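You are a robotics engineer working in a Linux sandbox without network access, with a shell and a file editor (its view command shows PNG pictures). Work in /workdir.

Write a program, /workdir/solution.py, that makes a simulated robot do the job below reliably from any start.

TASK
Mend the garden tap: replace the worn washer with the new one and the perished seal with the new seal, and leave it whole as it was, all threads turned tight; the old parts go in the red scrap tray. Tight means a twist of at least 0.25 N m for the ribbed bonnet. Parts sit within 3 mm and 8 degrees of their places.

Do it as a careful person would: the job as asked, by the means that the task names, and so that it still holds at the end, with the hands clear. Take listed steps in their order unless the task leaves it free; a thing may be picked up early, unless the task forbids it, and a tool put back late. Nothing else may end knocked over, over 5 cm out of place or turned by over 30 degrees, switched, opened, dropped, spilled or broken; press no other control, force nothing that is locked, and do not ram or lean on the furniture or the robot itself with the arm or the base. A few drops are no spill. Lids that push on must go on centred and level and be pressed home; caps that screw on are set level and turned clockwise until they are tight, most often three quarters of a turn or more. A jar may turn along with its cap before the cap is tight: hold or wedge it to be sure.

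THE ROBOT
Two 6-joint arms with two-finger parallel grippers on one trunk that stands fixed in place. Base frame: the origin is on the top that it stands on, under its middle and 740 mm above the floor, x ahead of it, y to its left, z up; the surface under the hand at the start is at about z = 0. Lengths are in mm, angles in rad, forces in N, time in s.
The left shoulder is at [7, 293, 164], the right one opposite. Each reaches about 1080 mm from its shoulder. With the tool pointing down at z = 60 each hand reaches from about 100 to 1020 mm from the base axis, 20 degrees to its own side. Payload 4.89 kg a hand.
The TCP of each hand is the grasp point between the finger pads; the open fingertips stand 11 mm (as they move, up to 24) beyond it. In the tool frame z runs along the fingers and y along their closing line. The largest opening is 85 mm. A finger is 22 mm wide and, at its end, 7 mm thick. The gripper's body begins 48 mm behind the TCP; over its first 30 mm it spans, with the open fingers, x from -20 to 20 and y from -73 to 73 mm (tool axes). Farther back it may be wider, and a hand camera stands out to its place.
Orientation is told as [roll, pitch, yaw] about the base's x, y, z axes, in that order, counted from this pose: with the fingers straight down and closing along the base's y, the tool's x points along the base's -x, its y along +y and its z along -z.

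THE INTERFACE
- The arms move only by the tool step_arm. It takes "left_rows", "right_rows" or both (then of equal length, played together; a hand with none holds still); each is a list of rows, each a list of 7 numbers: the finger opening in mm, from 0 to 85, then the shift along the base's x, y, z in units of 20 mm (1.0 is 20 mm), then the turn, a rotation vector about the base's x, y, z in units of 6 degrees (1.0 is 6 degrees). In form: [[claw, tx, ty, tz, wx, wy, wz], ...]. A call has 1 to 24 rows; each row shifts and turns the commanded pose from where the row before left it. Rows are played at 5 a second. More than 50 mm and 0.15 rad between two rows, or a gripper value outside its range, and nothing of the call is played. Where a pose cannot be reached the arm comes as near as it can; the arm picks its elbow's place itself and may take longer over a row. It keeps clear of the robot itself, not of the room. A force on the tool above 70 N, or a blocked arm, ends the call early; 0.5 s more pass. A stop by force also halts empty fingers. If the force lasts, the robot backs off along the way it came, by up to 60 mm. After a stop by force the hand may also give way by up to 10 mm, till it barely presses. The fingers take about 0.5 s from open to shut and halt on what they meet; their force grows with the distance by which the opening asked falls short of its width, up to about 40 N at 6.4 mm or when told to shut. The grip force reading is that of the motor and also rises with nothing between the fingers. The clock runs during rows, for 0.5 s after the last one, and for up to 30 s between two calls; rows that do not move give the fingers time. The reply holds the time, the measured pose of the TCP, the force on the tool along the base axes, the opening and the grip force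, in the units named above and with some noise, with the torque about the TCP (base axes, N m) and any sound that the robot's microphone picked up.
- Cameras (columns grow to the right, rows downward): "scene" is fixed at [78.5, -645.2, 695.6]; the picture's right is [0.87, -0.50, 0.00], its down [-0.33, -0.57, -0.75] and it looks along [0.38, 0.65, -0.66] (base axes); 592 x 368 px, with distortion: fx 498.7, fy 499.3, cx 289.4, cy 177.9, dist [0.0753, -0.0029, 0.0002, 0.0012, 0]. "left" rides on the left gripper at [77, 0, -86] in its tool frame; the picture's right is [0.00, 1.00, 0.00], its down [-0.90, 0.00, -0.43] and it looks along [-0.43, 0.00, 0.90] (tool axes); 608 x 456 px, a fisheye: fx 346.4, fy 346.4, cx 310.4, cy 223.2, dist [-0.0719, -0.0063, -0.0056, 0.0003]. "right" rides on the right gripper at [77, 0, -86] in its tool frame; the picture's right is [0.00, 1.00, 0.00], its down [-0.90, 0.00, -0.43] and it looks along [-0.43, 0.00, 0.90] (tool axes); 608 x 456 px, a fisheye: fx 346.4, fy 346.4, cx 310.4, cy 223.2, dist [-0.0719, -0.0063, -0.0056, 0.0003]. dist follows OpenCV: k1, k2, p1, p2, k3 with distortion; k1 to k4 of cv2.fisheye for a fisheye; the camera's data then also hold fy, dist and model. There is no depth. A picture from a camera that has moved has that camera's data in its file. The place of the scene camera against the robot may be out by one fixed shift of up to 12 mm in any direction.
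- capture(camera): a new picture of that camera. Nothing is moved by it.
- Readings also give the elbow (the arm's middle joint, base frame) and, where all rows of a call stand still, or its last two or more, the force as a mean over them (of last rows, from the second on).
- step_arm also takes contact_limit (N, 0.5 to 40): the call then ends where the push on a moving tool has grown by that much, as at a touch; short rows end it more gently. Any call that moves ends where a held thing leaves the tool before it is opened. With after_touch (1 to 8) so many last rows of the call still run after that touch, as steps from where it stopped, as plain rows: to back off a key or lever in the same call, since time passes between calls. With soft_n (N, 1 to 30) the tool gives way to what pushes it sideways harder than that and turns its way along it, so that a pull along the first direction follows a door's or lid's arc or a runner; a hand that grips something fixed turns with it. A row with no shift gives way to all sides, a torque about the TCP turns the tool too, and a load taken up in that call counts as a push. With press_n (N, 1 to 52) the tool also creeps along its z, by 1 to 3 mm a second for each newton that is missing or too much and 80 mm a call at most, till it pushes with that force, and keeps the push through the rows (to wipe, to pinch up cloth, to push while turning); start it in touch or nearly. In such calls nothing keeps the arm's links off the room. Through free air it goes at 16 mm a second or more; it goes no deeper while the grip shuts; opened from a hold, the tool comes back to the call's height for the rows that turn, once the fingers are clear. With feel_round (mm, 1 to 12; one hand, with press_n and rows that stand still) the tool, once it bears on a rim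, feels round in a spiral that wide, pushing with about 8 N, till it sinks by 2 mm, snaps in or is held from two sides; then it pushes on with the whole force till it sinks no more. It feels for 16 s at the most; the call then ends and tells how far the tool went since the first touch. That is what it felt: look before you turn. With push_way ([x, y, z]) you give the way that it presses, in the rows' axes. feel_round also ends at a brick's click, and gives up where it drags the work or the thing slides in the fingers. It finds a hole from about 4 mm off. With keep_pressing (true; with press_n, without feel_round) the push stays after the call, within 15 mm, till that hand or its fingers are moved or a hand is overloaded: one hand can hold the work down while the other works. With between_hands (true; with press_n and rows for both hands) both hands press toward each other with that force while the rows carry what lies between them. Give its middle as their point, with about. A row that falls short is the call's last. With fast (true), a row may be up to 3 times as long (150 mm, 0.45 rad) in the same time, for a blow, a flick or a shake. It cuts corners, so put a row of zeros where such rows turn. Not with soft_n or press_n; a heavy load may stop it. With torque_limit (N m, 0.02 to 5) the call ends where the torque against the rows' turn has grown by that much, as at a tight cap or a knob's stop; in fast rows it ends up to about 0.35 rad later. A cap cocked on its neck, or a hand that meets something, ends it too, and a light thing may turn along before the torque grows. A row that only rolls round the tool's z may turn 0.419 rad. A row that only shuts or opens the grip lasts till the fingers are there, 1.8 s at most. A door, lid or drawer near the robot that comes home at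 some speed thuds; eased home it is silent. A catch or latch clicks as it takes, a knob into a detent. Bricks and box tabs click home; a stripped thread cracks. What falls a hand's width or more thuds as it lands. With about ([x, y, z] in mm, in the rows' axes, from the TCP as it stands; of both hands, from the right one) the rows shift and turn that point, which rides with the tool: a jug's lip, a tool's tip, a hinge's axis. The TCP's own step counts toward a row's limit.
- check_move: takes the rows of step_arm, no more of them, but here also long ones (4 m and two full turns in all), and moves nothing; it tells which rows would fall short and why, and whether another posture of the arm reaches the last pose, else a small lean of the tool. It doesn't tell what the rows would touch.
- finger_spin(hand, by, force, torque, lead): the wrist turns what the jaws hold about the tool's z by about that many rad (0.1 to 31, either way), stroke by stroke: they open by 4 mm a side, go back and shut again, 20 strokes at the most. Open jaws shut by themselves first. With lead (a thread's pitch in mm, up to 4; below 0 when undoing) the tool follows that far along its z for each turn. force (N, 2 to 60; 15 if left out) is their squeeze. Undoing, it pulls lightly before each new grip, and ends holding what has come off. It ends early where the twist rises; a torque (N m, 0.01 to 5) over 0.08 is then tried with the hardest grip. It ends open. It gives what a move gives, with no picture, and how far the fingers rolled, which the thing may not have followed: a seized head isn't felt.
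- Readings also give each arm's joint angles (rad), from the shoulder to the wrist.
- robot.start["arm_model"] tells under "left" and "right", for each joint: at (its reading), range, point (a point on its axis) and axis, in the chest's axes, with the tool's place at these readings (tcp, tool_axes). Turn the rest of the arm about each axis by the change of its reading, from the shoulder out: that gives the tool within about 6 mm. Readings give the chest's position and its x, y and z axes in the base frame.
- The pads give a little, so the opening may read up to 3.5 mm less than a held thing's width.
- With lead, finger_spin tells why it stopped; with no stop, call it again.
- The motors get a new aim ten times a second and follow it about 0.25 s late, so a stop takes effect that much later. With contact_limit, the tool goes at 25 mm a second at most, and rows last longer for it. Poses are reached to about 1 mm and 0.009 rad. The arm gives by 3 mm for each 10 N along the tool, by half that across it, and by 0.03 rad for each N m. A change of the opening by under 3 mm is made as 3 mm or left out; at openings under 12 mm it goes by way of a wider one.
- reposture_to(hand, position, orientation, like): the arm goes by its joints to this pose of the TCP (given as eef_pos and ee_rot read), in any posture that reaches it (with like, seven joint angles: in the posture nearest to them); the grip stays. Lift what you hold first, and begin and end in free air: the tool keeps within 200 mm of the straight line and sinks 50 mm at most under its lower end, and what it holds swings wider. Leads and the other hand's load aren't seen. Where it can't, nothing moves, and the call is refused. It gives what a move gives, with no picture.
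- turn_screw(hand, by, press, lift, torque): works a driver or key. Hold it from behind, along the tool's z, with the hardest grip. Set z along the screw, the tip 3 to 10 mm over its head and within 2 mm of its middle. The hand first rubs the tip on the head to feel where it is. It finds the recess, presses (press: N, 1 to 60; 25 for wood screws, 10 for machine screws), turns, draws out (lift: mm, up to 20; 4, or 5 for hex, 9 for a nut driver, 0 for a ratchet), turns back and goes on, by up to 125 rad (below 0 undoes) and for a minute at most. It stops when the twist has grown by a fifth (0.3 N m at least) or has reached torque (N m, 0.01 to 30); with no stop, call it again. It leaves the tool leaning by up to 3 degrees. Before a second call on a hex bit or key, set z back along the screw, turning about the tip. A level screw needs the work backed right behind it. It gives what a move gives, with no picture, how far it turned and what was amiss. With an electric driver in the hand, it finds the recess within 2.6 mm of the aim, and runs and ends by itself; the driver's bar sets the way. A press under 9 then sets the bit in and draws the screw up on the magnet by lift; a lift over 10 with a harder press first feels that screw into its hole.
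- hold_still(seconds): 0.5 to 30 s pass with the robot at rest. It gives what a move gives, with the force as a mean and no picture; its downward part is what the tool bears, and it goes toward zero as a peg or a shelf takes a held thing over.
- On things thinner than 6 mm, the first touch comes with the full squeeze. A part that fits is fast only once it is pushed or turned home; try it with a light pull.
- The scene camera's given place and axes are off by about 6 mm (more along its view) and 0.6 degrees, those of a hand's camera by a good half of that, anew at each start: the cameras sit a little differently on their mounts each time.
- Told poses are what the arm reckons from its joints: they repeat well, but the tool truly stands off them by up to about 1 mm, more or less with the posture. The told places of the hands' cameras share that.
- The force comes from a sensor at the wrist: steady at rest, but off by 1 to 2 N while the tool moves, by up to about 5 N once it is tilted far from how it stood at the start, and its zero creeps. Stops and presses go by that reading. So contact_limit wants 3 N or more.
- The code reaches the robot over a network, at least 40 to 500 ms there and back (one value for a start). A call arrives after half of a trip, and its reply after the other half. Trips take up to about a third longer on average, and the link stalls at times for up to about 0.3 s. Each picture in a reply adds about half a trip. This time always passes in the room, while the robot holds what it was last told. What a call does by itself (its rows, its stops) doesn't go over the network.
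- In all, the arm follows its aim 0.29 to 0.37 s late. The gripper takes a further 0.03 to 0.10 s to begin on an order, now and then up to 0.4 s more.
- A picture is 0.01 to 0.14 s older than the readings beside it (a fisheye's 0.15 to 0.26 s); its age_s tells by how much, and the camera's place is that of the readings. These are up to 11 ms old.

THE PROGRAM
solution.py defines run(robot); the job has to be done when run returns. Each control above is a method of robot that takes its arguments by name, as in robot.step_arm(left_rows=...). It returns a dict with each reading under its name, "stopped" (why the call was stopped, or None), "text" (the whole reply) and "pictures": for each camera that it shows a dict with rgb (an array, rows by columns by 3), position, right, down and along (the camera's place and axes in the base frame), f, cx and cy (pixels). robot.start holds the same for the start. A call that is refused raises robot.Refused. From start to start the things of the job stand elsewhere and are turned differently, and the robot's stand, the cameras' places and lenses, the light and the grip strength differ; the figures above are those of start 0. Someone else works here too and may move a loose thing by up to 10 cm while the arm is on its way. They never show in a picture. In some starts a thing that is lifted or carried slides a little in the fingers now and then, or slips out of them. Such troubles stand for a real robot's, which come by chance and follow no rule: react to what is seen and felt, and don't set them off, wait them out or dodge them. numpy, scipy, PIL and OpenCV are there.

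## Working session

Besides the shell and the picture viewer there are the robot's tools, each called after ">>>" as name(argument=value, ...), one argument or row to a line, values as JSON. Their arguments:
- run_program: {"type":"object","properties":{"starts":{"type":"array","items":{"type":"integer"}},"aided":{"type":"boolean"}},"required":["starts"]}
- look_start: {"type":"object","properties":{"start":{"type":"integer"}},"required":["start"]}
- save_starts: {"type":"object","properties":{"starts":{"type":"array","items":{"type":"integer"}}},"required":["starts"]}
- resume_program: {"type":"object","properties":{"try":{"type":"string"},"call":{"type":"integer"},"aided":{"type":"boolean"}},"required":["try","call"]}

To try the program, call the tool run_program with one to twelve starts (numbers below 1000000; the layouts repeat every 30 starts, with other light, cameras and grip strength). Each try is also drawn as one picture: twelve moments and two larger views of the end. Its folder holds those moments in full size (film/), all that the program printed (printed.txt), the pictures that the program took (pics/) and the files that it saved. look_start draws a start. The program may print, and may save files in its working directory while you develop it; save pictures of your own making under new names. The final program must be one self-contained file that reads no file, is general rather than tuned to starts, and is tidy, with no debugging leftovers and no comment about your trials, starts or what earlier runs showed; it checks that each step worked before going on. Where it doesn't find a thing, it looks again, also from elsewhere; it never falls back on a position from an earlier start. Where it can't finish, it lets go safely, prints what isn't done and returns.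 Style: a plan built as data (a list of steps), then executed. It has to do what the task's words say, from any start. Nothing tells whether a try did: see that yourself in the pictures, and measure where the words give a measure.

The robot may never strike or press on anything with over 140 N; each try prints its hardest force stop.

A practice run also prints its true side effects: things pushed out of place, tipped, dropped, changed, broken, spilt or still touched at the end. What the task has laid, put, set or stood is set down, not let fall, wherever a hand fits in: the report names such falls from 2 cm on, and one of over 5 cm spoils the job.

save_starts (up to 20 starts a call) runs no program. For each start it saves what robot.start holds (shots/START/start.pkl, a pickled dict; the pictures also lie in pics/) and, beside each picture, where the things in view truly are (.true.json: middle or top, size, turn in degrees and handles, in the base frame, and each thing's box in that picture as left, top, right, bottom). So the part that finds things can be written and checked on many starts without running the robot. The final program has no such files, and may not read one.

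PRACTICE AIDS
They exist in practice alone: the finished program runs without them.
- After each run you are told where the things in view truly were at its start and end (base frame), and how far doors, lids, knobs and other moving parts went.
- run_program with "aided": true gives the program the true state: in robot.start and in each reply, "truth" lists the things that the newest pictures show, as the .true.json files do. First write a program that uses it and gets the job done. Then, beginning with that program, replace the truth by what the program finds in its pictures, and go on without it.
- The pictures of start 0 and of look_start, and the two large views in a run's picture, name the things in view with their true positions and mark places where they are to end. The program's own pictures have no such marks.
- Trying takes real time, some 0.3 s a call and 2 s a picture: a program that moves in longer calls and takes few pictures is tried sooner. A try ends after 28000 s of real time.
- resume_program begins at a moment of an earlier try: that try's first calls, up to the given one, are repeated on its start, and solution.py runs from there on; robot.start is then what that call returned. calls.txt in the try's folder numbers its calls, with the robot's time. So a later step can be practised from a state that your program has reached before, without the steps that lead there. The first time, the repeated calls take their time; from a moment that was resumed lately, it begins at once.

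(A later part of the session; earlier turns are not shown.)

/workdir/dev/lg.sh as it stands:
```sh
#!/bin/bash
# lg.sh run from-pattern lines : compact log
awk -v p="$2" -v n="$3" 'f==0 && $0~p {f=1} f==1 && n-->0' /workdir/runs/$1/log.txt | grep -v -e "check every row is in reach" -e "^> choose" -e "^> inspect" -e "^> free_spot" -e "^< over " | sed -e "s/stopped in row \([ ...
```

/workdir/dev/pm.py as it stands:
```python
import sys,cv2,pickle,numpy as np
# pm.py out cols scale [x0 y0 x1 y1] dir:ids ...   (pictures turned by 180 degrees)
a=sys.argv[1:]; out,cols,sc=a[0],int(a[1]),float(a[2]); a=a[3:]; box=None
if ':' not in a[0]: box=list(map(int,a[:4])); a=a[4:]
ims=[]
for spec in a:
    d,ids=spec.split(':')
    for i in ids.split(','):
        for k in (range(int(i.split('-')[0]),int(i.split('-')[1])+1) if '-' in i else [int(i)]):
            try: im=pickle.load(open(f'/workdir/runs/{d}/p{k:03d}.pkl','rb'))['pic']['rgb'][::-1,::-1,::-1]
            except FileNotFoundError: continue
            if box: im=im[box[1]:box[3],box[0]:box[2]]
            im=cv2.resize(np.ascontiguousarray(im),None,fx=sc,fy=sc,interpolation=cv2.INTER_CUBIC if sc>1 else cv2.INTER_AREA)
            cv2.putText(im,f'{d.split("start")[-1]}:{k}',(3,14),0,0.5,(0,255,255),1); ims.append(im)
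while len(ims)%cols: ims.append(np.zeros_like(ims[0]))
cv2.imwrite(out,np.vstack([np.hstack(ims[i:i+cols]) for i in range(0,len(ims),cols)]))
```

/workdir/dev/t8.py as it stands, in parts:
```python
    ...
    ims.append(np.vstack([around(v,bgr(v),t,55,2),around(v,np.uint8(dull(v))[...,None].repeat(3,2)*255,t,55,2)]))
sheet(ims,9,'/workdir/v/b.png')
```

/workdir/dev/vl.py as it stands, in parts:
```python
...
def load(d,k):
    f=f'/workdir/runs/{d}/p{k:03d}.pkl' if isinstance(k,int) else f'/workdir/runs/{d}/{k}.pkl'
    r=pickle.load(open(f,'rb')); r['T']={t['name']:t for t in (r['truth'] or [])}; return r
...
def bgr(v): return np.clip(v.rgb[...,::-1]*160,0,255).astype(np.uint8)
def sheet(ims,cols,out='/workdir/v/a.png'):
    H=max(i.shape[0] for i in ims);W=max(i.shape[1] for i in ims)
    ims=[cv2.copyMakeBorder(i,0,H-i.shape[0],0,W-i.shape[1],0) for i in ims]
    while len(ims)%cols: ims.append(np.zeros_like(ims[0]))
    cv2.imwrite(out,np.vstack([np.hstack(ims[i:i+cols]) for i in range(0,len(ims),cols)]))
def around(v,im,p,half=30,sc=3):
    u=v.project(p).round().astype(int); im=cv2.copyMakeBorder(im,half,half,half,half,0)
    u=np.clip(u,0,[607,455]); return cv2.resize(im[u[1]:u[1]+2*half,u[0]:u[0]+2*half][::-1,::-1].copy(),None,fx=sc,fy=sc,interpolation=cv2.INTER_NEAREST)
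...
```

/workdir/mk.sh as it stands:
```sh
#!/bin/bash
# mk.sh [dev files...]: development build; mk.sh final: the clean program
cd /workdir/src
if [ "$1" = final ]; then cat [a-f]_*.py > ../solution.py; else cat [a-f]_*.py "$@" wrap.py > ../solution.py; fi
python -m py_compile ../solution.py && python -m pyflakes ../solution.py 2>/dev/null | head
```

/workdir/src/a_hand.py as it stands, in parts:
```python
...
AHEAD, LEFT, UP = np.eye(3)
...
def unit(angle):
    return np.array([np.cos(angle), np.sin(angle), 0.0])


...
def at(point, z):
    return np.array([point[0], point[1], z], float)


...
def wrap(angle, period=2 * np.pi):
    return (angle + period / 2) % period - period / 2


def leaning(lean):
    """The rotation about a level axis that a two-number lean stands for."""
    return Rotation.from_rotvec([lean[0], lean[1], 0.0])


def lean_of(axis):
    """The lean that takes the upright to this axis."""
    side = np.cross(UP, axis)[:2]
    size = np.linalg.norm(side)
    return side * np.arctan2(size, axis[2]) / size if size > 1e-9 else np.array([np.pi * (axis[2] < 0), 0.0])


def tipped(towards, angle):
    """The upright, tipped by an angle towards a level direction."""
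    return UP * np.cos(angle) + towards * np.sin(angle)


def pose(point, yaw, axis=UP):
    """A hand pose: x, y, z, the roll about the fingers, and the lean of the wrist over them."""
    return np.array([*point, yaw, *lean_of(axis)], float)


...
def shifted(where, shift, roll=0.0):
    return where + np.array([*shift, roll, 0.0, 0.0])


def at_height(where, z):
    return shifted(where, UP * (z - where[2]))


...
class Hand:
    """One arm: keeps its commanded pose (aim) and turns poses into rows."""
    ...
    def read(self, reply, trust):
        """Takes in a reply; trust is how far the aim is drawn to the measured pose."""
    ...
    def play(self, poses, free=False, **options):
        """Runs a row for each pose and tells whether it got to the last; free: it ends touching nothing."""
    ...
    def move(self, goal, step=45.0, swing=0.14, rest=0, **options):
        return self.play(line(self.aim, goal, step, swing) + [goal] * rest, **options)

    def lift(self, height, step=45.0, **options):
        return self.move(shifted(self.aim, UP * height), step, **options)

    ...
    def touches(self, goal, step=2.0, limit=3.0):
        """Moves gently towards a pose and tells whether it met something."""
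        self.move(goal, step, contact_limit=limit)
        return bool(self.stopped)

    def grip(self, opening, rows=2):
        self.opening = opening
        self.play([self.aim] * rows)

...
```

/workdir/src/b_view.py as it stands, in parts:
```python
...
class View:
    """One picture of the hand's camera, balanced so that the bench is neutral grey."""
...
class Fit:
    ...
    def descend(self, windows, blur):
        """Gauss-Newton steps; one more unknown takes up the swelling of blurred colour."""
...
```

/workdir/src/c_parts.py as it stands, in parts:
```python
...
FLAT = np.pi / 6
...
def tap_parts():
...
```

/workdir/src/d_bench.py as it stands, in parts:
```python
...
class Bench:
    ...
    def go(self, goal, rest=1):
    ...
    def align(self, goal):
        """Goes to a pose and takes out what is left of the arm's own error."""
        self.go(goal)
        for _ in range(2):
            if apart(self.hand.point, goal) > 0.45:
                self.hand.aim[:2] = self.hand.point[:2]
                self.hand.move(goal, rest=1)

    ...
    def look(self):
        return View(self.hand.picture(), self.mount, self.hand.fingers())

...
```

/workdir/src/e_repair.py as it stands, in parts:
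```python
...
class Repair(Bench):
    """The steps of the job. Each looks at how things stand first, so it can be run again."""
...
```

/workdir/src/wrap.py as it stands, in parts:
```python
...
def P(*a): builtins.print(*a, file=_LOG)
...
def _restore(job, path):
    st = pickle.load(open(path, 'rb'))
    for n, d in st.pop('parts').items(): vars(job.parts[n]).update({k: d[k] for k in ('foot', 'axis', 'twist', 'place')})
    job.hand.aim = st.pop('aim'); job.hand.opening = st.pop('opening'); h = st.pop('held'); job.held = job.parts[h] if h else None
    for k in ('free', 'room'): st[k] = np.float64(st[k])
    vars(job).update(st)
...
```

```bash
cd /workdir; for s in 113; do echo == $s; dev/lg.sh 046_start$s "^> take_off \\\\['spindle" 30 220; done;  grep -n -B12 -A3 "slipped" runs/046_start119/log.txt | head -30 | cut -c1-220; grep -h INHAND runs/046_*/log.txt | sort | awk '{print}' | head -120
```

```text
== 113
> take_off ['spindle'] 
> grasp_in_tap ['spindle',-1.55] 
  #81 step13 t168 [267.6,48.6,186.2] [~,-1.557] F [0.0,0.0,0.2] Tz 0.03 w 32.0  
  #82 step9 t170 [267.8,48.7,150.2] [~,-1.555] F [0.5,-0.3,0.2] Tz 0.02 w 32.0 {cl: 5.0} 
> grasp ['spindle',[267.28,48.7,94.5]] 
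  #83 step2 t172 [267.7,48.6,150.4] [~,-1.555] F [-0.1,-0.3,0.8] Tz 0.02 w 12.5  
< grasp True
> draw_out ['spindle',21.0,3.0] 
  #84 step7 t174 [267.5,48.4,171.0] [~,-1.555] F [0.2,-0.1,-0.9] Tz -0.01 w 12.5  
> put_aside [] 
< free_spot [176.0,-20.0,0.0]
> over [[176.0,-20.0,0.0]] 
< choose [176.11,-20.0,55.9,0.0,0.0,0.0]
  #86 step14 t177 [203.3,0.6,202.7] [~,-0.466] F [0.2,0.0,0.3] Tz 0.02 w 0.0  ['heard: thud','stopped in row 10 (right hand): the held thing left the tool; the commanded pose is now the measured one']
  #87 step2 t179 [203.2,0.6,202.6] [~,-0.466] F [0.4,0.1,0.2] Tz 0.02 w 0.0  
<! over Trouble('the spindle slipped out of the fingers')
<! put_aside Trouble('the spindle slipped out of the fingers')
<! take_off Trouble('the spindle slipped out of the fingers')
> recover [] 
> take_off ['spindle'] 
> search ['spindle'] 
  #88 step5 t181 [203.5,0.6,329.7] [~,0.0] F [~,-0.2] Tz 0.0 w 84.8  
  #89 PIC 13 newwash[136,-169,16] newseal[307,-70,21] spindle[75,-10,8]/96 bonnet[368,81,19] handwhe[165,69,11] worwash[268,50,104] perseal[268,50,90] block[307,-70,11] tray[288,300,11]
> sight ['View','spindle'] 
< sight False
   at [203.2   0.6   0. ]
  #90 step7 t184 [330.1,-190.0,329.9] [~,-0.002] F [-0.1,0.3,-0.1] Tz 0.02 w 84.8  
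91-  #62 step16 t133 [219.0, -149.8, 123.1] [-0.003, -0.002, -3.112] F [-2.3, 2.4, -2.0] Tz -0.04 w 38.4  
92-  #63 step3 t134 [219.0, -149.9, 123.1] [-0.003, -0.002, -3.112] F [0.7, 4.4, -13.6] Tz -0.04 w 38.4  
93-  #64 step1 t136 [219.0, -149.8, 123.1] [-0.001, -0.002, -3.112] F [0.2, -0.1, 0.0] Tz -0.01 w 49.6  
94-  #65 step1 t137 [219.9, -150.1, 123.0] [-0.003, -0.002, -3.112] F [0.5, 0.3, -0.3] Tz -0.01 w 49.6  
95-  #66 step14 t141 [219.9, -150.3, 122.6] [-0.002, 0.0, -2.033] F [0.1, 0.2, 0.1] Tz 0.0 w 49.6  
96-  #67 step1 t143 [218.8, -149.7, 122.8] [-0.007, 0.0, -2.032] F [-2.7, 1.1, 0.7] Tz -0.01 w 38.8  
97-  #68 step1 t144 [218.8, -149.7, 122.8] [-0.007, 0.002, -2.032] F [-1.5, 2.5, -4.8] Tz -0.01 w 38.8  
98-  #69 step16 t148 [219.1, -150.0, 125.4] [-0.003, 0.0, -3.11] F [-0.4, 0.0, -0.9] Tz -0.01 w 38.8  
99-  #70 step3 t150 [219.1, -150.0, 129.5] [-0.003, 0.0, -3.11] F [0.3, -0.7, -1.4] Tz -0.02 w 38.8  
100-> draw_out ['bonnet', 54.32, 10.0] 
101-  #71 step6 t152 [219.5, -150.0, 184.7] [-0.003, 0.0, -3.11] F [0.0, -0.5, -0.1] Tz -0.02 w 0.0  ['stopped in row 6 (right hand): the held thing left the tool; the commanded pose is now the measured one']
102-  #72 step2 t154 [219.6, -150.0, 184.5] [-0.003, 0.0, -3.11] F [0.0, -0.7, -0.4] Tz -0.02 w 0.0  
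103:<! draw_out Trouble('the bonnet slipped out of the fingers')
104:<! unscrew_bonnet Trouble('the bonnet slipped out of the fingers')
105-> recover [] 
106-  #73 step1 t155 [219.4, -149.7, 202.8] [-0.003, 0.0, -3.11] F [0.1, -0.2, -0.4] Tz -0.01 w 0.0  
107-> unscrew_bonnet [] 
INHAND blue handwheel [ 0.15 -0.66 -0.55] tilt 0 w 40.5
INHAND blue handwheel [ 0.19 -0.52  0.05] tilt 0 w 40.5
INHAND blue handwheel [ 0.4   0.46 -0.75] tilt 0 w 40.8
INHAND blue handwheel [ 0.54 -0.4  -0.05] tilt 0 w 40.3
INHAND blue handwheel [ 0.59  1.09 -0.05] tilt 0 w 40.3
INHAND blue handwheel [ 0.65  0.94 -0.45] tilt 1 w 40.9
INHAND blue handwheel [ 0.69 -0.12  0.55] tilt 0 w 40.8
INHAND blue handwheel [ 0.69 -0.45 -0.45] tilt 0 w 40.8
INHAND blue handwheel [ 0.7   0.24 -0.54] tilt 1 w 40.3
INHAND blue handwheel [-0.42  0.22 -0.45] tilt 0 w 40.8
INHAND blue handwheel [-0.52  0.02 -0.05] tilt 0 w 40.3
INHAND blue handwheel [-0.53 -0.14  0.04] tilt 1 w 40.5
INHAND blue handwheel [-0.72 -0.02 -0.55] tilt 0 w 40.4
INHAND blue handwheel [-0.8  -0.15 -0.75] tilt 0 w 40.5
INHAND blue handwheel [-1.09 -0.33 -0.55] tilt 1 w 40.4
INHAND blue handwheel [-1.09 -0.52  0.05] tilt 0 w 40.5
INHAND blue handwheel [0.13 0.13 1.75] tilt 1 w 40.5
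INHAND blue handwheel [1.29 0.06 0.05] tilt 0 w 40.4
INHAND brass spindle [ 0.18 -0.3  -0.4 ] tilt 0 w 12.5
INHAND brass spindle [ 0.51  0.08 -0.2 ] tilt 0 w 12.4
INHAND brass spindle [ 0.79  0.06 -0.5 ] tilt 0 w 12.4
INHAND brass spindle [-0.14 -0.15 -0.2 ] tilt 0 w 12.5
INHAND brass spindle [-0.74  0.66 -0.1 ] tilt 0 w 12.4
INHAND brass spindle [-0.94  0.08 -0.1 ] tilt 1 w 12.4
INHAND brass spindle [-1.03  0.1   0.5 ] tilt 0 w 12.5
INHAND brass spindle [-1.32  0.62  0.2 ] tilt 0 w 12.5
INHAND brass spindle [-1.44  0.56 -0.1 ] tilt 0 w 12.3
INHAND brass spindle [-1.44 -0.24  0.2 ] tilt 0 w 12.4
INHAND brass spindle [-2.36 -0.45  0.17] tilt 0 w 12.4
INHAND brass spindle [-2.49  0.51 -1.59] tilt 0 w 12.3
INHAND brass spindle [0.04 0.15 0.4 ] tilt 1 w 12.3
INHAND brass spindle [0.05 0.28 0.1 ] tilt 1 w 12.3
INHAND brass spindle [0.48 0.05 0.3 ] tilt 0 w 12.5
INHAND brass spindle [0.54 0.05 0.3 ] tilt 1 w 12.3
INHAND new washer [ 0.39 -0.07  0.3 ] tilt 0 w 8.0
INHAND new washer [-0.12 -0.54 -0.7 ] tilt 1 w 8.0
INHAND new washer [-0.23 -0.18 -0.2 ] tilt 0 w 8.0
INHAND new washer [-0.81 -0.31 -0.11] tilt 1 w 8.0
INHAND new washer [0.22 0.36 0.3 ] tilt 1 w 8.1
INHAND new washer [0.31 0.69 0.3 ] tilt 0 w 7.9
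INHAND new washer [0.37 0.75 0.1 ] tilt 0 w 8.1
INHAND perished seal [ 0.64 -1.61 -2.2 ] tilt 27 w 8.8
INHAND perished seal [-0.2  -1.43  0.63] tilt 22 w 8.4
INHAND perished seal [-0.26 -1.55 -2.1 ] tilt 28 w 8.8
INHAND perished seal [-0.31 -1.77 -1.61] tilt 29 w 8.0
INHAND perished seal [-0.48 -1.57 -0.36] tilt 28 w 8.3
INHAND perished seal [-3.98  0.95 -2.17] tilt 24 w 5.1
INHAND perished seal [-8.23 -2.48 -4.35] tilt 43 w 5.3
INHAND ribbed bonnet [ 0.37 -0.29 -0.2 ] tilt 0 w 38.8
INHAND ribbed bonnet [-0.08 -0.25  0.4 ] tilt 0 w 38.8
INHAND ribbed bonnet [-0.12 -0.65  0.2 ] tilt 0 w 38.0
INHAND ribbed bonnet [-0.19 -0.62  1.3 ] tilt 0 w 38.0
INHAND ribbed bonnet [-0.46  0.2   1.2 ] tilt 0 w 38.0
INHAND ribbed bonnet [-0.51  0.49  0.3 ] tilt 0 w 38.7
INHAND ribbed bonnet [-0.56  0.31  0.6 ] tilt 0 w 38.0
INHAND ribbed bonnet [-0.69  0.02  0.4 ] tilt 0 w 38.1
INHAND ribbed bonnet [-0.76  0.18  0.8 ] tilt 0 w 38.0
INHAND ribbed bonnet [-1.05  0.45  0.2 ] tilt 0 w 38.0
INHAND ribbed bonnet [-1.13 -0.2  -0.1 ] tilt 0 w 38.8
INHAND ribbed bonnet [-2.19 -0.17 -0.2 ] tilt 0 w 38.0
INHAND ribbed bonnet [-2.53 -0.34  0.3 ] tilt 0 w 38.0
INHAND ribbed bonnet [-2.61 -0.5   0.39] tilt 0 w 38.9
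INHAND ribbed bonnet [-2.67  0.11  0.59] tilt 0 w 38.0
INHAND ribbed bonnet [-2.74  0.3  -0.3 ] tilt 0 w 38.4
INHAND ribbed bonnet [0.52 0.94 0.  ] tilt 0 w 37.5
INHAND worn washer [ 0.05  0.19 -1.3 ] tilt 0 w 7.6
INHAND worn washer [ 0.3  -0.49 -0.1 ] tilt 0 w 7.6
INHAND worn washer [ 0.42  0.13 -0.5 ] tilt 1 w 7.6
INHAND worn washer [ 0.64  0.99 -0.9 ] tilt 1 w 7.5
INHAND worn washer [ 0.66 -0.31 -0.3 ] tilt 1 w 7.7
INHAND worn washer [-0.07 -0.17 -0.5 ] tilt 1 w 7.5
INHAND worn washer [-0.48  1.11 -0.3 ] tilt 0 w 7.6
INHAND worn washer [-0.58  0.19 -1.6 ] tilt 1 w 7.5
INHAND worn washer [-0.69 -0.53 -0.8 ] tilt 0 w 7.6
INHAND worn washer [-0.87  0.01 -0.5 ] tilt 0 w 7.6
INHAND worn washer [-0.91 -0.51 -0.11] tilt 1 w 7.6
```

```bash
cd /workdir; for d in runs/045_start3[47] runs/045_start42 runs/046_*; do echo "== $d $(grep SURVEY $d/log.txt | sed 's/.*\] \[\([^]]*\)\] 1\..*/\1/')"; awk '/^> seal_on_neck \[.old/{a=1} a&&/PIC/{match($0,/perseal[^ ]*/); t=substr($0,RSTART,RLENGTH); a=0} /^> grasp_wall \[.old/{f=1} f&&/TOUCH|stopped in row.*force/{print "   touch",$4,$5,$6, t} f&&/^> grasp \[/{getline; print "   grip ",$4,$5,$6,$7,$8,$9,$10,$11,$12,$13,$14,$15,$16,$17,$18} f&&/^> draw_out/{getline; print "   lift ",$6,$16,$17,$18; f=0}' $d/log.txt | head -9; done
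```

```text
== runs/045_start34 268.71 -50.33   0.  
   touch [271.4, -59.9, 126.3] 
   grip  [273.2, -62.3, 126.5] [-0.014, -0.007, 0.244] F [5.8, -8.3, 0.2] Tz -0.37 w 7.4 
   lift  138.2] w 0.0 ['stopped
== runs/045_start37 217.91 -50.17   0.  
   touch [220.8, -60.5, 125.7] 
   grip  [221.1, -60.3, 126.8] [0.0, 0.002, 0.262] F [0.6, 1.0, 0.0] Tz 0.0 w 8.4 
   lift  151.4] w 8.4 
== runs/045_start42 268.58  -0.08   0.  
   touch [271.2, -10.6, 125.6] 
   grip  [271.3, -10.7, 126.9] [-0.002, 0.002, 0.26] F [-0.3, 0.0, 0.6] Tz 0.02 w 8.9 
   lift  151.1] w 8.9 
== runs/046_start103 267.15 -50.62   0.  
   touch [269.9, -60.9, 125.9] perseal[268,-49,98]/26
   grip  [270.7, -61.1, 127.3] [0.002, -0.003, 0.276] F [2.0, -2.3, 2.7] Tz 0.0 w 8.5 
   lift  140.7] w 0.0 ['stopped
   touch [270.8, -60.3, 125.3] perseal[386,-14,2]
   grip  [270.4, -60.1, 125.6] [0.0, 0.0, 0.277] F [0.4, 0.6, -0.5] Tz 0.01 w 0.0 
   touch [269.8, -60.7, 126.1] perseal[386,-14,2]
   grip  [269.8, -60.6, 126.1] [0.0, 0.0, 0.285] F [0.2, -0.5, -0.2] Tz 0.01 w 0.0 
   touch [271.1, -60.9, 125.6] perseal[386,-14,2]
   grip  [270.8, -61.0, 126.5] [0.002, 0.002, 0.277] F [1.0, 0.0, 0.1] Tz 0.03 w 0.0 
== runs/046_start105  267.16 -150.2     0.  
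   touch [270.6, -159.6, 125.6] perseal[268,-148,99]/32
   grip  [270.2, -160.2, 126.7] [-0.002, -0.002, 0.272] F [0.3, 0.0, 0.7] Tz 0.0 w 8.3 
   lift  151.1] w 8.3 
== runs/046_start108 268.14  -0.36   0.  
   touch [271.2, -11.0, 126.2] perseal[268,2,99]/32
   grip  [271.3, -10.6, 126.6] [0.0, 0.002, 0.263] F [0.3, 0.1, 0.1] Tz -0.02 w 8.4 
   lift  151.8] w 8.4 
== runs/046_start109  267.6  -149.41    0.  
   touch [270.1, -159.4, 125.9] perseal[268,-149,98]/27
   grip  [271.0, -161.1, 126.2] [-0.007, -0.007, 0.253] F [2.9, -6.4, 0.4] Tz -0.18 w 8.8 
   lift  146.5] w 0.0 ['stopped
   touch [270.4, -159.1, 125.9] perseal[181,-127,16]/54
   grip  [270.3, -159.1, 125.9] [0.002, 0.0, 0.257] F [-0.3, 0.2, -0.3] Tz 0.02 w 0.0 
   touch [270.8, -159.5, 126.3] perseal[181,-127,16]/54
   grip  [270.8, -159.5, 126.2] [-0.006, -0.002, 0.263] F [-0.2, 0.1, 0.2] Tz 0.0 w 0.0 
   touch [270.3, -159.3, 126.1] perseal[181,-127,16]/54
   grip  [270.4, -159.3, 126.9] [0.002, 0.0, 0.265] F [-0.4, 0.4, 0.1] Tz 0.03 w 0.0 
== runs/046_start111 218.68  49.88   0.  
   touch [222.4, 40.6, 126.5] perseal[219,51,98]/28
   grip  [225.1, 38.8, 127.0] [-0.01, -0.008, 0.253] F [9.3, -4.8, -0.5] Tz -0.18 w 6.4 
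   lift  151.7] w 0.0 ['stopped
   touch [221.4, 39.2, 125.6] perseal[218,52,99]/28
   grip  [221.4, 39.3, 126.5] [0.005, 0.003, 0.264] F [0.6, 0.0, -0.5] Tz 0.01 w 8.0 
   lift  151.2] w 8.0 
== runs/046_start113 267.28  48.7    0.  
   touch [270.4, 38.2, 125.2] perseal[268,52,99]/26
   grip  [270.4, 38.4, 126.5] [0.005, -0.002, 0.28] F [0.7, 0.1, 0.3] Tz 0.01 w 8.9 
   lift  150.5] w 5.3 
== runs/046_start117 268.41 -49.78   0.  
   touch [271.2, -60.0, 126.0] perseal[269,-49,98]/28
   grip  [274.6, -60.8, 127.7] [-0.007, -0.014, 0.258] F [9.5, -2.6, 0.2] Tz -0.1 w 6.5 
   lift  151.7] w 5.1 
== runs/046_start119  219.15 -149.69    0.  
== runs/046_start120 267.41 -49.57   0.  
   touch [270.7, -59.5, 126.0] perseal[267,-49,98]/28
   grip  [270.5, -59.3, 127.1] [-0.004, 0.002, 0.277] F [2.8, -0.2, 1.7] Tz -0.02 w 8.8 
   lift  152.2] w 8.8 
== runs/046_start124 267.64 -50.37   0.  
   touch [269.9, -60.2, 126.1] perseal[268,-48,100]/26
   grip  [270.8, -60.3, 126.9] [-0.002, -0.002, 0.262] F [0.1, 0.7, 0.7] Tz 0.02 w 8.8 
   lift  151.8] w 8.8 
== runs/046_start126 217.1   -0.49   0.  
   touch [219.2, -10.4, 126.1] perseal[218,1,98]/26
   grip  [220.5, -11.5, 126.7] [0.003, 0.0, 0.248] F [2.9, -3.9, 1.8] Tz -0.46 w 9.2 
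   lift  128.4] w 0.0 ['heard:
   touch [219.9, -10.5, 126.2] perseal[53,28,19]/77
   grip  [219.8, -10.5, 126.1] [0.004, -0.005, 0.265] F [0.4, 0.0, 0.4] Tz 0.0 w 0.0 
   touch [220.5, -10.3, 125.7] perseal[53,26,18]/79
   grip  [220.3, -10.1, 126.8] [0.002, 0.003, 0.26] F [0.3, -0.2, 0.2] Tz 0.01 w 0.0 
   touch [219.3, -11.2, 126.0] perseal[53,26,18]/79
   grip  [219.3, -11.2, 126.0] [0.0, -0.007, 0.264] F [-0.3, 0.4, 0.3] Tz 0.02 w 0.0 
== runs/046_start128 267.55   0.88   0.  
   touch [270.1, -9.7, 126.2] perseal[268,1,98]/24
   grip  [269.8, -11.7, 126.6] [-0.005, 0.005, 0.264] F [0.0, -8.7, 2.9] Tz 0.09 w 8.3 
   lift  148.9] w 0.0 ['stopped
   touch [270.4, -9.2, 125.9] perseal[290,155,2]
   grip  [270.4, -9.3, 126.5] [0.0, 0.0, 0.262] F [1.3, -0.4, -0.6] Tz 0.02 w 0.0 
   touch [270.8, -9.9, 125.9] perseal[290,155,2]
   grip  [270.8, -10.0, 126.2] [0.003, 0.0, 0.265] F [0.6, -0.3, -0.3] Tz 0.0 w 0.0 
   touch [270.7, -9.5, 126.1] perseal[290,155,2]
   grip  [270.7, -9.4, 126.6] [0.002, -0.007, 0.258] F [1.2, -0.7, -0.2] Tz 0.01 w 0.0 
```

```bash
cd /workdir; cat > dev/t9.py <<'E'
from vl import *
import re
ims=[]
for s in (103,109,126,128,105,108,117,120):
    d=f'046_start{s}'; L=open(f'/workdir/runs/{d}/log.txt').read()
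    i=L.index("> seal_on_neck ['old seal']"); ks=[int(k) for k in re.findall(r'PIC (\d+)',L[i:])[:2]]
    col=[]
    for k in ks:
        r=load(d,k); v=View(r['pic'],np.zeros(6)); t=r['T']['perished seal']['centre']
        col.append(around(v,bgr(v),t,60,2))
    ims.append(np.vstack(col))
sheet(ims,8,'/workdir/v/b.png')
E
cd dev; python t9.py; python - <<'E'
from vl import *
r=load('046_start103',18); print(r['T']['perished seal'])
E
```

```text
{'name': 'perished seal', 'centre': [268.0, -49.0, 98.0], 'size': [37.0, 37.0, 4.0], 'yaw': -90.0, 'tilt': 26, 'foot_top_z': [88.0, 108.0]}
```

View /workdir/v/b.png

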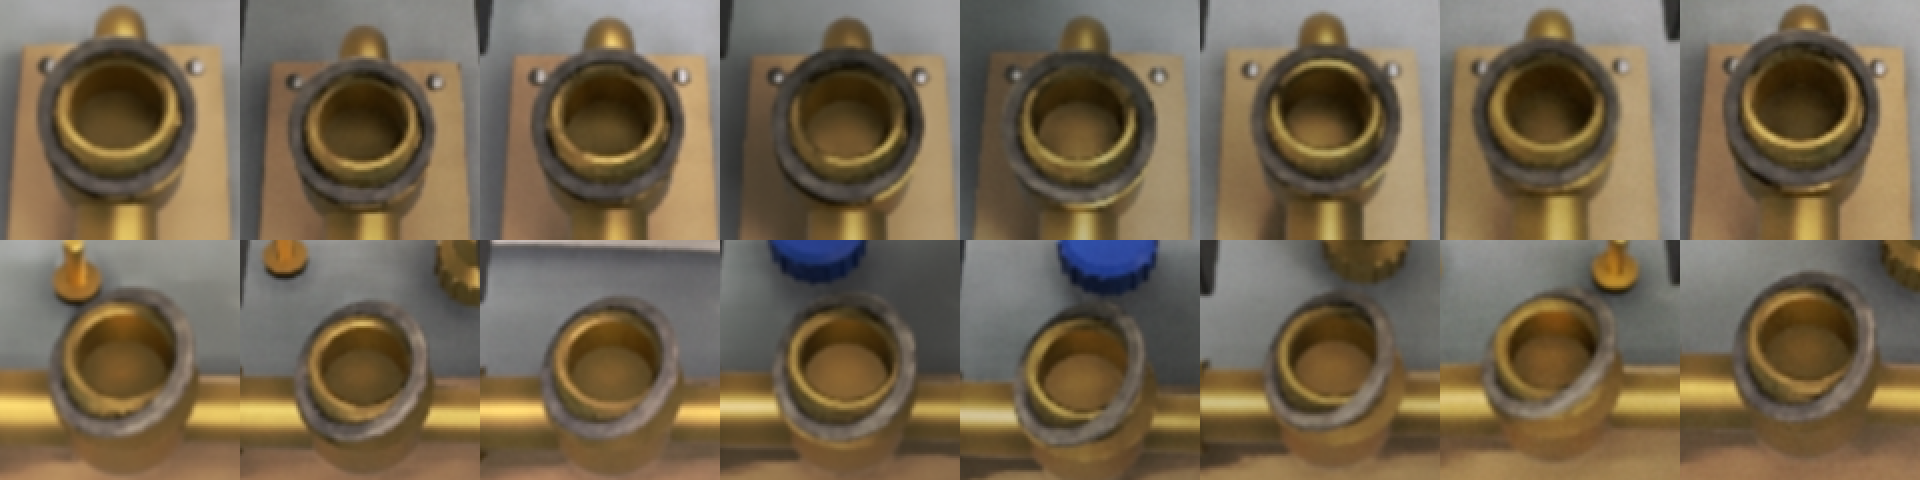

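```bash
cd /workdir; ls runs/046_start103/state*; ls runs/046_start109/state* runs/046_start126/state* runs/046_start128/state*; cat > src/x1.py <<'E'

def dev_run(robot):
    job = Repair.__new__(Repair); job.robot = robot; job.hand = Hand(robot, 'right'); job.parts = tap_parts()
    _restore(job, '/workdir/runs/046_start103/state129.pkl')
    hand = job.hand; over = pose(at(job.tap, 0.0), job.across)
    hand.opening = 46.0
    job.align(at_height(over, 130.0))
    job.align(at_height(over, 109.8))
    hand.grip(33.0, rows=3)
    for k in range(9):
        hand.lift(3.0)
        if k in (3, 4, 5, 8): job.look()
E
./mk.sh x1.py
```

```text
runs/046_start103/state003.pkl
runs/046_start103/state023.pkl
runs/046_start103/state037.pkl
runs/046_start103/state080.pkl
runs/046_start103/state091.pkl
runs/046_start103/state114.pkl
runs/046_start103/state129.pkl
runs/046_start109/state003.pkl
runs/046_start109/state023.pkl
runs/046_start109/state036.pkl
runs/046_start109/state076.pkl
runs/046_start109/state087.pkl
runs/046_start109/state112.pkl
runs/046_start109/state129.pkl
runs/046_start126/state003.pkl
runs/046_start126/state023.pkl
runs/046_start126/state036.pkl
runs/046_start126/state079.pkl
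runs/046_start126/state092.pkl
runs/046_start126/state118.pkl
runs/046_start126/state133.pkl
runs/046_start128/state003.pkl
runs/046_start128/state023.pkl
runs/046_start128/state037.pkl
runs/046_start128/state080.pkl
runs/046_start128/state091.pkl
runs/046_start128/state115.pkl
runs/046_start128/state134.pkl
```

>>> resume_program(
  try="046_start103",
  call=129,
  aided=true,
)

```text
start 103: the program ran to its end; ended at 235 s after 20 calls; force stops 0; side effects: none; picture: runs/047_start103/film.png
truly, at the start (base frame, mm): new washer middle [353.0, -29.0, 16.0], turned 37.0 degrees; new seal middle [248.0, -195.0, 21.0], turned -92.0 degrees; ribbed bonnet middle [268.0, -50.0, 110.0], turned -90.0 degrees; blue handwheel middle [268.0, -50.0, 152.0], turned -90.0 degrees; perished seal middle [268.0, -50.0, 90.0], turned -90.0 degrees; tap scrap top [288.0, 200.0, 4.0], turned -90.0 degrees; steel parts dish middle [648.0, -570.0, 21.0], turned -90.0 degrees; lid middle [678.0, 430.0, 153.0], turned -90.0 degrees; garden tap leaflet middle [504.0, -183.0, 133.0], turned -93.0 degrees; penetrating oil can middle [678.0, 430.0, 81.0], turned -90.0 degrees; red scrap tray middle [288.0, 200.0, 11.0], turned -90.0 degrees
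truly, at the end (base frame, mm): new washer middle [353.0, -29.0, 16.0], turned 37.0 degrees; new seal middle [252.0, -195.0, 22.0], turned -92.0 degrees; brass spindle middle [175.0, 73.0, 30.0], turned 0.0 degrees; ribbed bonnet middle [175.0, -104.0, 19.0], turned 130.0 degrees; blue handwheel middle [168.0, -15.0, 11.0], turned 15.0 degrees; worn washer middle [287.0, 230.0, 20.0], turned -60.0 degrees; perished seal middle [267.0, -50.0, 98.0], turned -90.0 degrees; tap scrap top [288.0, 200.0, 4.0], turned -90.0 degrees; single bobbin block middle [248.0, -195.0, 11.0], turned -92.0 degrees; garden tap leaflet middle [504.0, -183.0, 133.0], turned -93.0 degrees; red scrap tray middle [288.0, 200.0, 11.0], turned -90.0 degrees
```

```bash
cd /workdir; cat > dev/f.sh <<'E'
#!/bin/bash
# keep only the named things of the PIC lines
python3 -c "
import sys,re
keep=sys.argv[1:]
for l in sys.stdin:
    if ' PIC ' in l:
        w=l.split(); l='  '+' '.join(w[:3]+[x for x in w[3:] if any(x.startswith(k) for k in keep)])+'\n'
    sys.stdout.write(l)" "$@"
E
chmod +x dev/f.sh; dev/lg.sh 047_start103 "" 40 300 | dev/f.sh perseal | cut -c1-170; python dev/pm.py v/a.png 4 1.6 170 40 440 280 047_start103:1-4
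```

```text
  #1 step10 t219 [267.3,-51.3,130.3] [~,-1.56] F [0.4,-0.2,0.3] Tz 0.0 w 45.6  
  #2 step2 t220 [267.5,-50.0,130.2] [~,-1.559] F [0.3,0.1,0.0] Tz 0.0 w 45.6  
  #3 step2 t221 [267.5,-50.1,130.2] [~,-1.559] F [0.6,0.0,0.2] Tz 0.0 w 45.6  
  #4 step2 t222 [267.5,-51.3,109.3] [~,-1.559] F [0.4,0.4,0.2] Tz 0.03 w 45.6  
  #5 step2 t223 [267.5,-50.2,109.4] [~,-1.55] F [0.3,0.1,0.2] Tz 0.02 w 45.6  
  #6 step2 t224 [266.8,-50.2,109.9] [~,-1.55] F [0.4,-0.3,0.2] Tz 0.01 w 45.6  
  #7 step3 t226 [267.1,-50.8,110.3] [~,-1.55] F [1.6,2.0,-0.1] Tz 0.0 w 36.8  
  #8 step1 t227 [267.0,-50.8,113.2] [~,-1.55] F [0.8,0.1,0.0] Tz 0.01 w 36.8  
  #9 step1 t228 [267.2,-50.7,115.9] [~,-1.55] F [0.8,-0.1,-0.2] Tz -0.02 w 36.8  
  #10 step1 t229 [267.0,-50.5,119.0] [~,-1.55] F [0.3,0.3,-0.5] Tz 0.0 w 36.8  
  #11 step1 t230 [267.1,-50.5,122.2] [~,-1.55] F [1.0,-0.4,-0.4] Tz 0.0 w 36.8  
  #12 PIC 1 perseal[267,-51,102]
  #13 step1 t231 [267.7,-50.5,125.4] [~,-1.552] F [2.5,0.3,0.8] Tz -0.01 w 32.8  ['stopped in row 1 (right hand): the held thing left the tool; the commanded pose is now 
  #14 PIC 2 perseal[266,-50,101]/7
  #15 step1 t232 [267.3,-50.6,128.4] [~,-1.55] F [0.7,0.3,-0.2] Tz 0.0 w 32.4  
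  #16 PIC 3 perseal[267,-50,98]/25
  #17 step1 t233 [267.7,-50.6,131.6] [~,-1.551] F [0.5,-0.1,-0.6] Tz 0.0 w 32.4  
  #18 step1 t234 [267.6,-50.6,134.5] [~,-1.551] F [-0.2,0.1,-0.2] Tz 0.0 w 32.4  
  #19 step1 t235 [267.4,-50.6,137.8] [~,-1.551] F [0.5,-0.2,-0.5] Tz 0.0 w 32.4  
  #20 PIC 4 perseal[267,-50,98]/25
```

View /workdir/v/a.png

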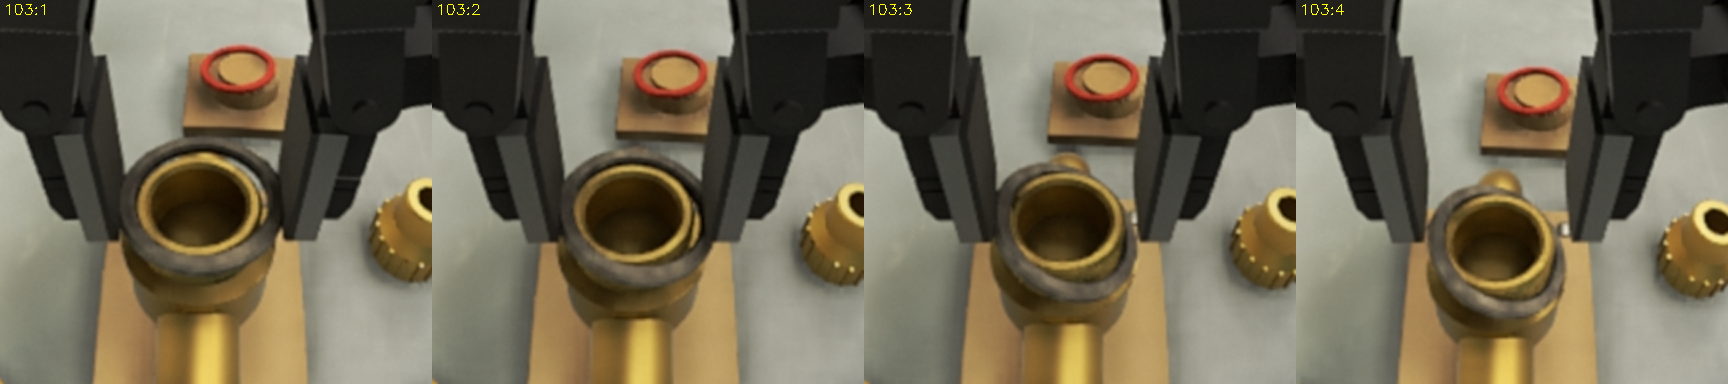

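```bash
cd /workdir; cat > src/x0.py <<'E'

import os
def restored(robot, states):
    s = int(os.getcwd().split('start')[-1]); run_, call = states[s]
    job = Repair.__new__(Repair); job.robot = robot; job.hand = Hand(robot, 'right'); job.parts = tap_parts()
    _restore(job, f'/workdir/runs/{run_}_start{s}/state{call:03d}.pkl')
    return s, job
def truth(job, name):
    job.look()
    for t in job.robot.truth:
        if t['name'] == name: return t
E
cat > src/x1.py <<'E'

def perch(job, theta, d, err, zc=101.5):
    hand = job.hand; tap = job.tap + err; over = pose(at(tap, 0.0), job.across)
    hand.opening = 46.0
    job.go(at_height(over, 130.0))
    job.align(at_height(over, 109.8))
    hand.grip(33.0, rows=3)
    centre, low, hang = at(tap, zc), unit(job.heading), hand.point[2] - 90.0
    hand.move(at_height(hand.aim, centre[2] + hang), step=3.0)
    drift = at(hand.aim[:3] - tap, 0.0)
    slants = [(share, tipped(low, np.radians(theta) * share)) for share in np.linspace(0, 1, 9)[1:]]
    hand.play([pose(centre + drift + d * share ** 2 * low + hang * axis, job.across, axis) for share, axis in slants])
    hand.touches(shifted(hand.aim, -3.0 * UP), step=0.75, limit=3.0)
    c = hand.point - hang * hand.turn.apply(UP) - job.tap
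    hand.grip(44.0)
    hand.move(shifted(hand.aim, 30 * slants[-1][1]), step=10.0)
    t = truth(job, 'perished seal')
    return c, t

def wall(job, r, err, opening=22.0):
    hand = job.hand; high = job.heading + np.pi + FLAT / 2
    yaw = job.home + wrap(high - np.pi / 2 - job.home, np.pi)
    hand.opening = opening
    goal = pose(at(job.tap + err + r * unit(high), 126.0), yaw)
    job.align(shifted(goal, 18 * UP))
    job.descend(shifted(goal, -7 * UP), slow=14.0)
    f0 = hand.force.copy()
    hand.lift(0.5); hand.grip(0.0)
    out = (hand.force - f0, hand.width)
    hand.grip(opening); hand.lift(20.0, step=10.0)
    return out

def reseat(job, t):
    hand = job.hand; c = np.array(t['centre']); ax = tipped(unit(job.heading), np.radians(t['tilt'])); yaw = job.across
    hand.opening = 46.0
    job.go(pose(c + 50 * ax, yaw, ax)); job.go(pose(c + 17 * ax, yaw, ax)); hand.grip(33.0, rows=3)
    poses = []
    for share in np.linspace(0, 1, 7):
        axis = leaning(lean_of(ax) * (1 - share)).apply(UP)
        poses.append(pose(at(job.tap + (c - job.tap) * (1 - share) ** 2, c[2] + 1 + 1.5 * share) + 17 * axis, yaw, axis))
    hand.play(poses + poses[-1:]); hand.touches(at_height(hand.aim, 110.0), limit=5.0); hand.grip(44.0); hand.lift(25.0, step=13.0)
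    return truth(job, 'perished seal')

def dev_run(robot):
    s, job = restored(robot, {103: ('046', 129), 109: ('046', 129), 126: ('046', 133), 128: ('046', 134)})
    for theta, d, e in [(35, 4.2, 0.0), (35, 4.2, -0.9), (35, 4.2, 0.9), (40, 5.0, 0.0), (30, 4.5, 0.0)]:
        err = e * unit(job.heading)
        c, t = perch(job, theta, d, err)
        f, w = wall(job, 12.0, err)
        t2 = truth(job, 'perished seal')
        P('RESULT', theta, d, e, 'released at', c, 'perch', t['centre'], t['tilt'], t['foot_top_z'], 'grip', f, w, 'after', t2['centre'], t2['tilt'])
        t3 = reseat(job, t2); P('RESULT reseat', t3['centre'], t3['tilt'])
        if t3['centre'][2] != 90: break
E
./mk.sh x0.py x1.py
```

```text
(no output)
```

>>> resume_program(
  try="046_start103",
  call=129,
  aided=true,
)

```text
start 103: the program ran to its end; ended at 417 s after 128 calls; force stops 0; side effects: none; picture: runs/048_start103/film.png
truly, at the start (base frame, mm): new washer middle [353.0, -29.0, 16.0], turned 37.0 degrees; new seal middle [248.0, -195.0, 21.0], turned -92.0 degrees; ribbed bonnet middle [268.0, -50.0, 110.0], turned -90.0 degrees; blue handwheel middle [268.0, -50.0, 152.0], turned -90.0 degrees; perished seal middle [268.0, -50.0, 90.0], turned -90.0 degrees; tap scrap top [288.0, 200.0, 4.0], turned -90.0 degrees; steel parts dish middle [648.0, -570.0, 21.0], turned -90.0 degrees; lid middle [678.0, 430.0, 153.0], turned -90.0 degrees; garden tap leaflet middle [504.0, -183.0, 133.0], turned -93.0 degrees; penetrating oil can middle [678.0, 430.0, 81.0], turned -90.0 degrees; red scrap tray middle [288.0, 200.0, 11.0], turned -90.0 degrees
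truly, at the end (base frame, mm): new washer middle [353.0, -29.0, 16.0], turned 37.0 degrees; new seal middle [252.0, -195.0, 22.0], turned -92.0 degrees; brass spindle middle [175.0, 73.0, 30.0], turned 0.0 degrees; ribbed bonnet middle [175.0, -104.0, 19.0], turned 130.0 degrees; blue handwheel middle [168.0, -15.0, 11.0], turned 15.0 degrees; worn washer middle [287.0, 230.0, 20.0], turned -60.0 degrees; perished seal middle [268.0, -50.0, 90.0], turned -45.0 degrees; tap scrap top [288.0, 200.0, 4.0], turned -90.0 degrees; single bobbin block middle [248.0, -195.0, 11.0], turned -92.0 degrees; garden tap leaflet middle [504.0, -183.0, 133.0], turned -93.0 degrees; red scrap tray middle [288.0, 200.0, 11.0], turned -90.0 degrees
```

```bash
cd /workdir; grep -h RESULT runs/048*/log.txt; tail -3 runs/048*/log.txt | cut -c1-200
```

```text
RESULT 35 4.2 0.0 released at [ -0.11   3.33 100.45] perch [268.0, -49.0, 98.0] 28 [87.0, 110.0] grip [-0.7  0.9 -0.6] 8.8 after [268.0, -49.0, 98.0] 28
RESULT reseat [268.0, -50.0, 90.0] 0
RESULT 35 4.2 -0.9 released at [ -0.43   3.25 100.92] perch [268.0, -49.0, 98.0] 28 [87.0, 110.0] grip [-0.5  6.6 -0.7] 8.8 after [268.0, -49.0, 98.0] 27
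RESULT reseat [268.0, -50.0, 90.0] 0
RESULT 35 4.2 0.9 released at [ 0.56  5.64 98.83] perch [268.0, -46.0, 99.0] 32 [87.0, 111.0] grip [ 0.8  0.1 -0.1] 8.1 after [267.0, -48.0, 99.0] 29
RESULT reseat [268.0, -50.0, 90.0] 0
RESULT 40 5.0 0.0 released at [  0.57   5.3  100.65] perch [268.0, -48.0, 98.0] 27 [86.0, 110.0] grip [ 8.5  1.5 -0.7] 6.8 after [268.0, -48.0, 99.0] 25
RESULT reseat [268.0, -50.0, 90.0] 0
RESULT 30 4.5 0.0 released at [ 0.56  4.93 99.53] perch [268.0, -46.0, 99.0] 32 [85.0, 113.0] grip [10.  -2.2 -0.7] 6.4 after [268.0, -49.0, 98.0] 24
RESULT reseat [268.0, -50.0, 90.0] 0
  #127 step2 t417 [267.5, -50.2, 134.7] [-0.002, 0.003, -1.555] F [0.4, 0.0, -0.7] Tz 0.02 w 43.9  
  #128 PIC 15 newwash[353,-29,16] newseal[252,-195,22]/7 spindle[175,73,30] bonnet[175,-104,19] handwhe[168,-15,11] worwash[287,230,20] perseal[268,-50,90] block[248,-195,11] tray[288,200,11]
RESULT reseat [268.0, -50.0, 90.0] 0
```

```bash
cd /workdir; cat > src/x1.py <<'E'

def dev_run(robot):
    s, job = restored(robot, {103: ('046', 129), 109: ('046', 129), 126: ('046', 133), 128: ('046', 134)})
    hand = job.hand; over = pose(at(job.tap, 0.0), job.across)
    hand.opening = 46.0
    job.go(at_height(over, 130.0))
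    job.go(at_height(over, 109.8))
    hand.grip(0.0, rows=3)
    hand.lift(9.0, step=3.0)
    for k in range(7):
        hand.lift(2.0 if k < 4 else 8)
        job.look()
E
./mk.sh x0.py x1.py; ls runs | head -60 | tr '\n' ' '; grep -l "squash" runs/*/printed.txt runs/*/log.txt runs/*/calls.txt 2>/dev/null | head
```

```text
003_start0 004_start0 005_start0 006_start0 007_start0 008_start0 009_start0 010_start0 011_start0 012_start1 012_start12 012_start14 012_start18 012_start22 012_start4 013_start1 013_start12 013_start14 013_start18 013_start22 013_start4 014_start1 014_start12 014_start14 014_start18 014_start22 014_start4 015_start1 015_start12 015_start14 015_start18 015_start22 015_start4 016_start1 016_start12 016_start14 016_start18 016_start22 016_start4 017_start1 017_start12 017_start14 017_start18 017_start22 017_start4 018_start1 018_start12 018_start22 018_start4 019_start0 020_start0 020_start27 021_start0 022_start0 023_start0 024_start0 025_start0 025_start1 025_start12 025_start18 
```

>>> resume_program(
  try="046_start103",
  call=129,
  aided=true,
)

```text
start 103: the program ran to its end; ended at 231 s after 18 calls; force stops 0; side effects: none; picture: runs/049_start103/film.png
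truly, at the start (base frame, mm): new washer middle [353.0, -29.0, 16.0], turned 37.0 degrees; new seal middle [248.0, -195.0, 21.0], turned -92.0 degrees; ribbed bonnet middle [268.0, -50.0, 110.0], turned -90.0 degrees; blue handwheel middle [268.0, -50.0, 152.0], turned -90.0 degrees; perished seal middle [268.0, -50.0, 90.0], turned -90.0 degrees; tap scrap top [288.0, 200.0, 4.0], turned -90.0 degrees; steel parts dish middle [648.0, -570.0, 21.0], turned -90.0 degrees; lid middle [678.0, 430.0, 153.0], turned -90.0 degrees; garden tap leaflet middle [504.0, -183.0, 133.0], turned -93.0 degrees; penetrating oil can middle [678.0, 430.0, 81.0], turned -90.0 degrees; red scrap tray middle [288.0, 200.0, 11.0], turned -90.0 degrees
truly, at the end (base frame, mm): new washer middle [353.0, -29.0, 16.0], turned 37.0 degrees; new seal middle [252.0, -195.0, 22.0], turned -92.0 degrees; brass spindle middle [175.0, 73.0, 30.0], turned 0.0 degrees; ribbed bonnet middle [175.0, -104.0, 19.0], turned 130.0 degrees; blue handwheel middle [168.0, -15.0, 11.0], turned 15.0 degrees; worn washer middle [287.0, 230.0, 20.0], turned -60.0 degrees; perished seal middle [269.0, -50.0, 90.0], turned -90.0 degrees; tap scrap top [288.0, 200.0, 4.0], turned -90.0 degrees; single bobbin block middle [248.0, -195.0, 11.0], turned -92.0 degrees; garden tap leaflet middle [504.0, -183.0, 133.0], turned -93.0 degrees; red scrap tray middle [288.0, 200.0, 11.0], turned -90.0 degrees
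```

```bash
cd /workdir; dev/lg.sh 049_start103 "" 40 300 | dev/f.sh perseal | cut -c1-170; python dev/pm.py v/a.png 4 1.5 170 40 440 280 049_start103:1-7
```

```text
  #1 step10 t219 [267.2,-51.2,130.5] [~,-1.56] F [0.4,-0.2,0.3] Tz 0.0 w 45.6  
  #2 step2 t220 [267.6,-50.5,109.5] [~,-1.559] F [0.8,0.1,0.0] Tz 0.03 w 45.6  
  #3 step3 t221 [267.8,-50.5,109.5] [~,-1.557] F [0.3,-0.3,0.4] Tz -0.17 w 36.8  
  #4 step3 t223 [268.0,-50.7,118.7] [~,-1.55] F [0.5,-0.2,-0.3] Tz 0.02 w 36.8  
  #5 step1 t224 [267.9,-50.7,120.5] [~,-1.551] F [0.3,-0.4,-0.5] Tz 0.0 w 36.8  
  #6 PIC 1 perseal[268,-50,101]
  #7 step1 t225 [267.9,-50.4,123.2] [~,-1.555] F [0.0,-0.3,1.2] Tz 0.06 w 27.9  
  #8 PIC 2 perseal[268,-50,104]
  #9 step1 t227 [267.9,-50.4,123.3] [~,-1.557] F [0.9,1.0,-5.3] Tz -0.14 w 27.6  
  #10 PIC 3 perseal[268,-50,104]
  #11 step1 t228 [267.9,-50.4,123.3] [~,-1.557] F [1.1,0.5,-8.7] Tz -0.05 w 27.6  
  #12 PIC 4 perseal[268,-50,104]
  #13 step1 t229 [267.6,-50.2,135.0] [~,-1.557] F [0.6,0.1,-0.3] Tz -0.01 w 0.0  ['stopped in row 1 (right hand): the held thing left the tool; the commanded pose is now 
  #14 PIC 5 perseal[267,-50,103]/3
  #15 step1 t230 [267.6,-50.3,143.4] [~,-1.557] F [0.2,-0.7,-0.7] Tz 0.0 w 0.0  
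  #16 PIC 6 perseal[269,-50,90]
  #17 step1 t231 [267.7,-50.5,150.9] [~,-1.557] F [0.5,-0.4,-0.3] Tz 0.01 w 0.0  
  #18 PIC 7 perseal[269,-50,90]
```

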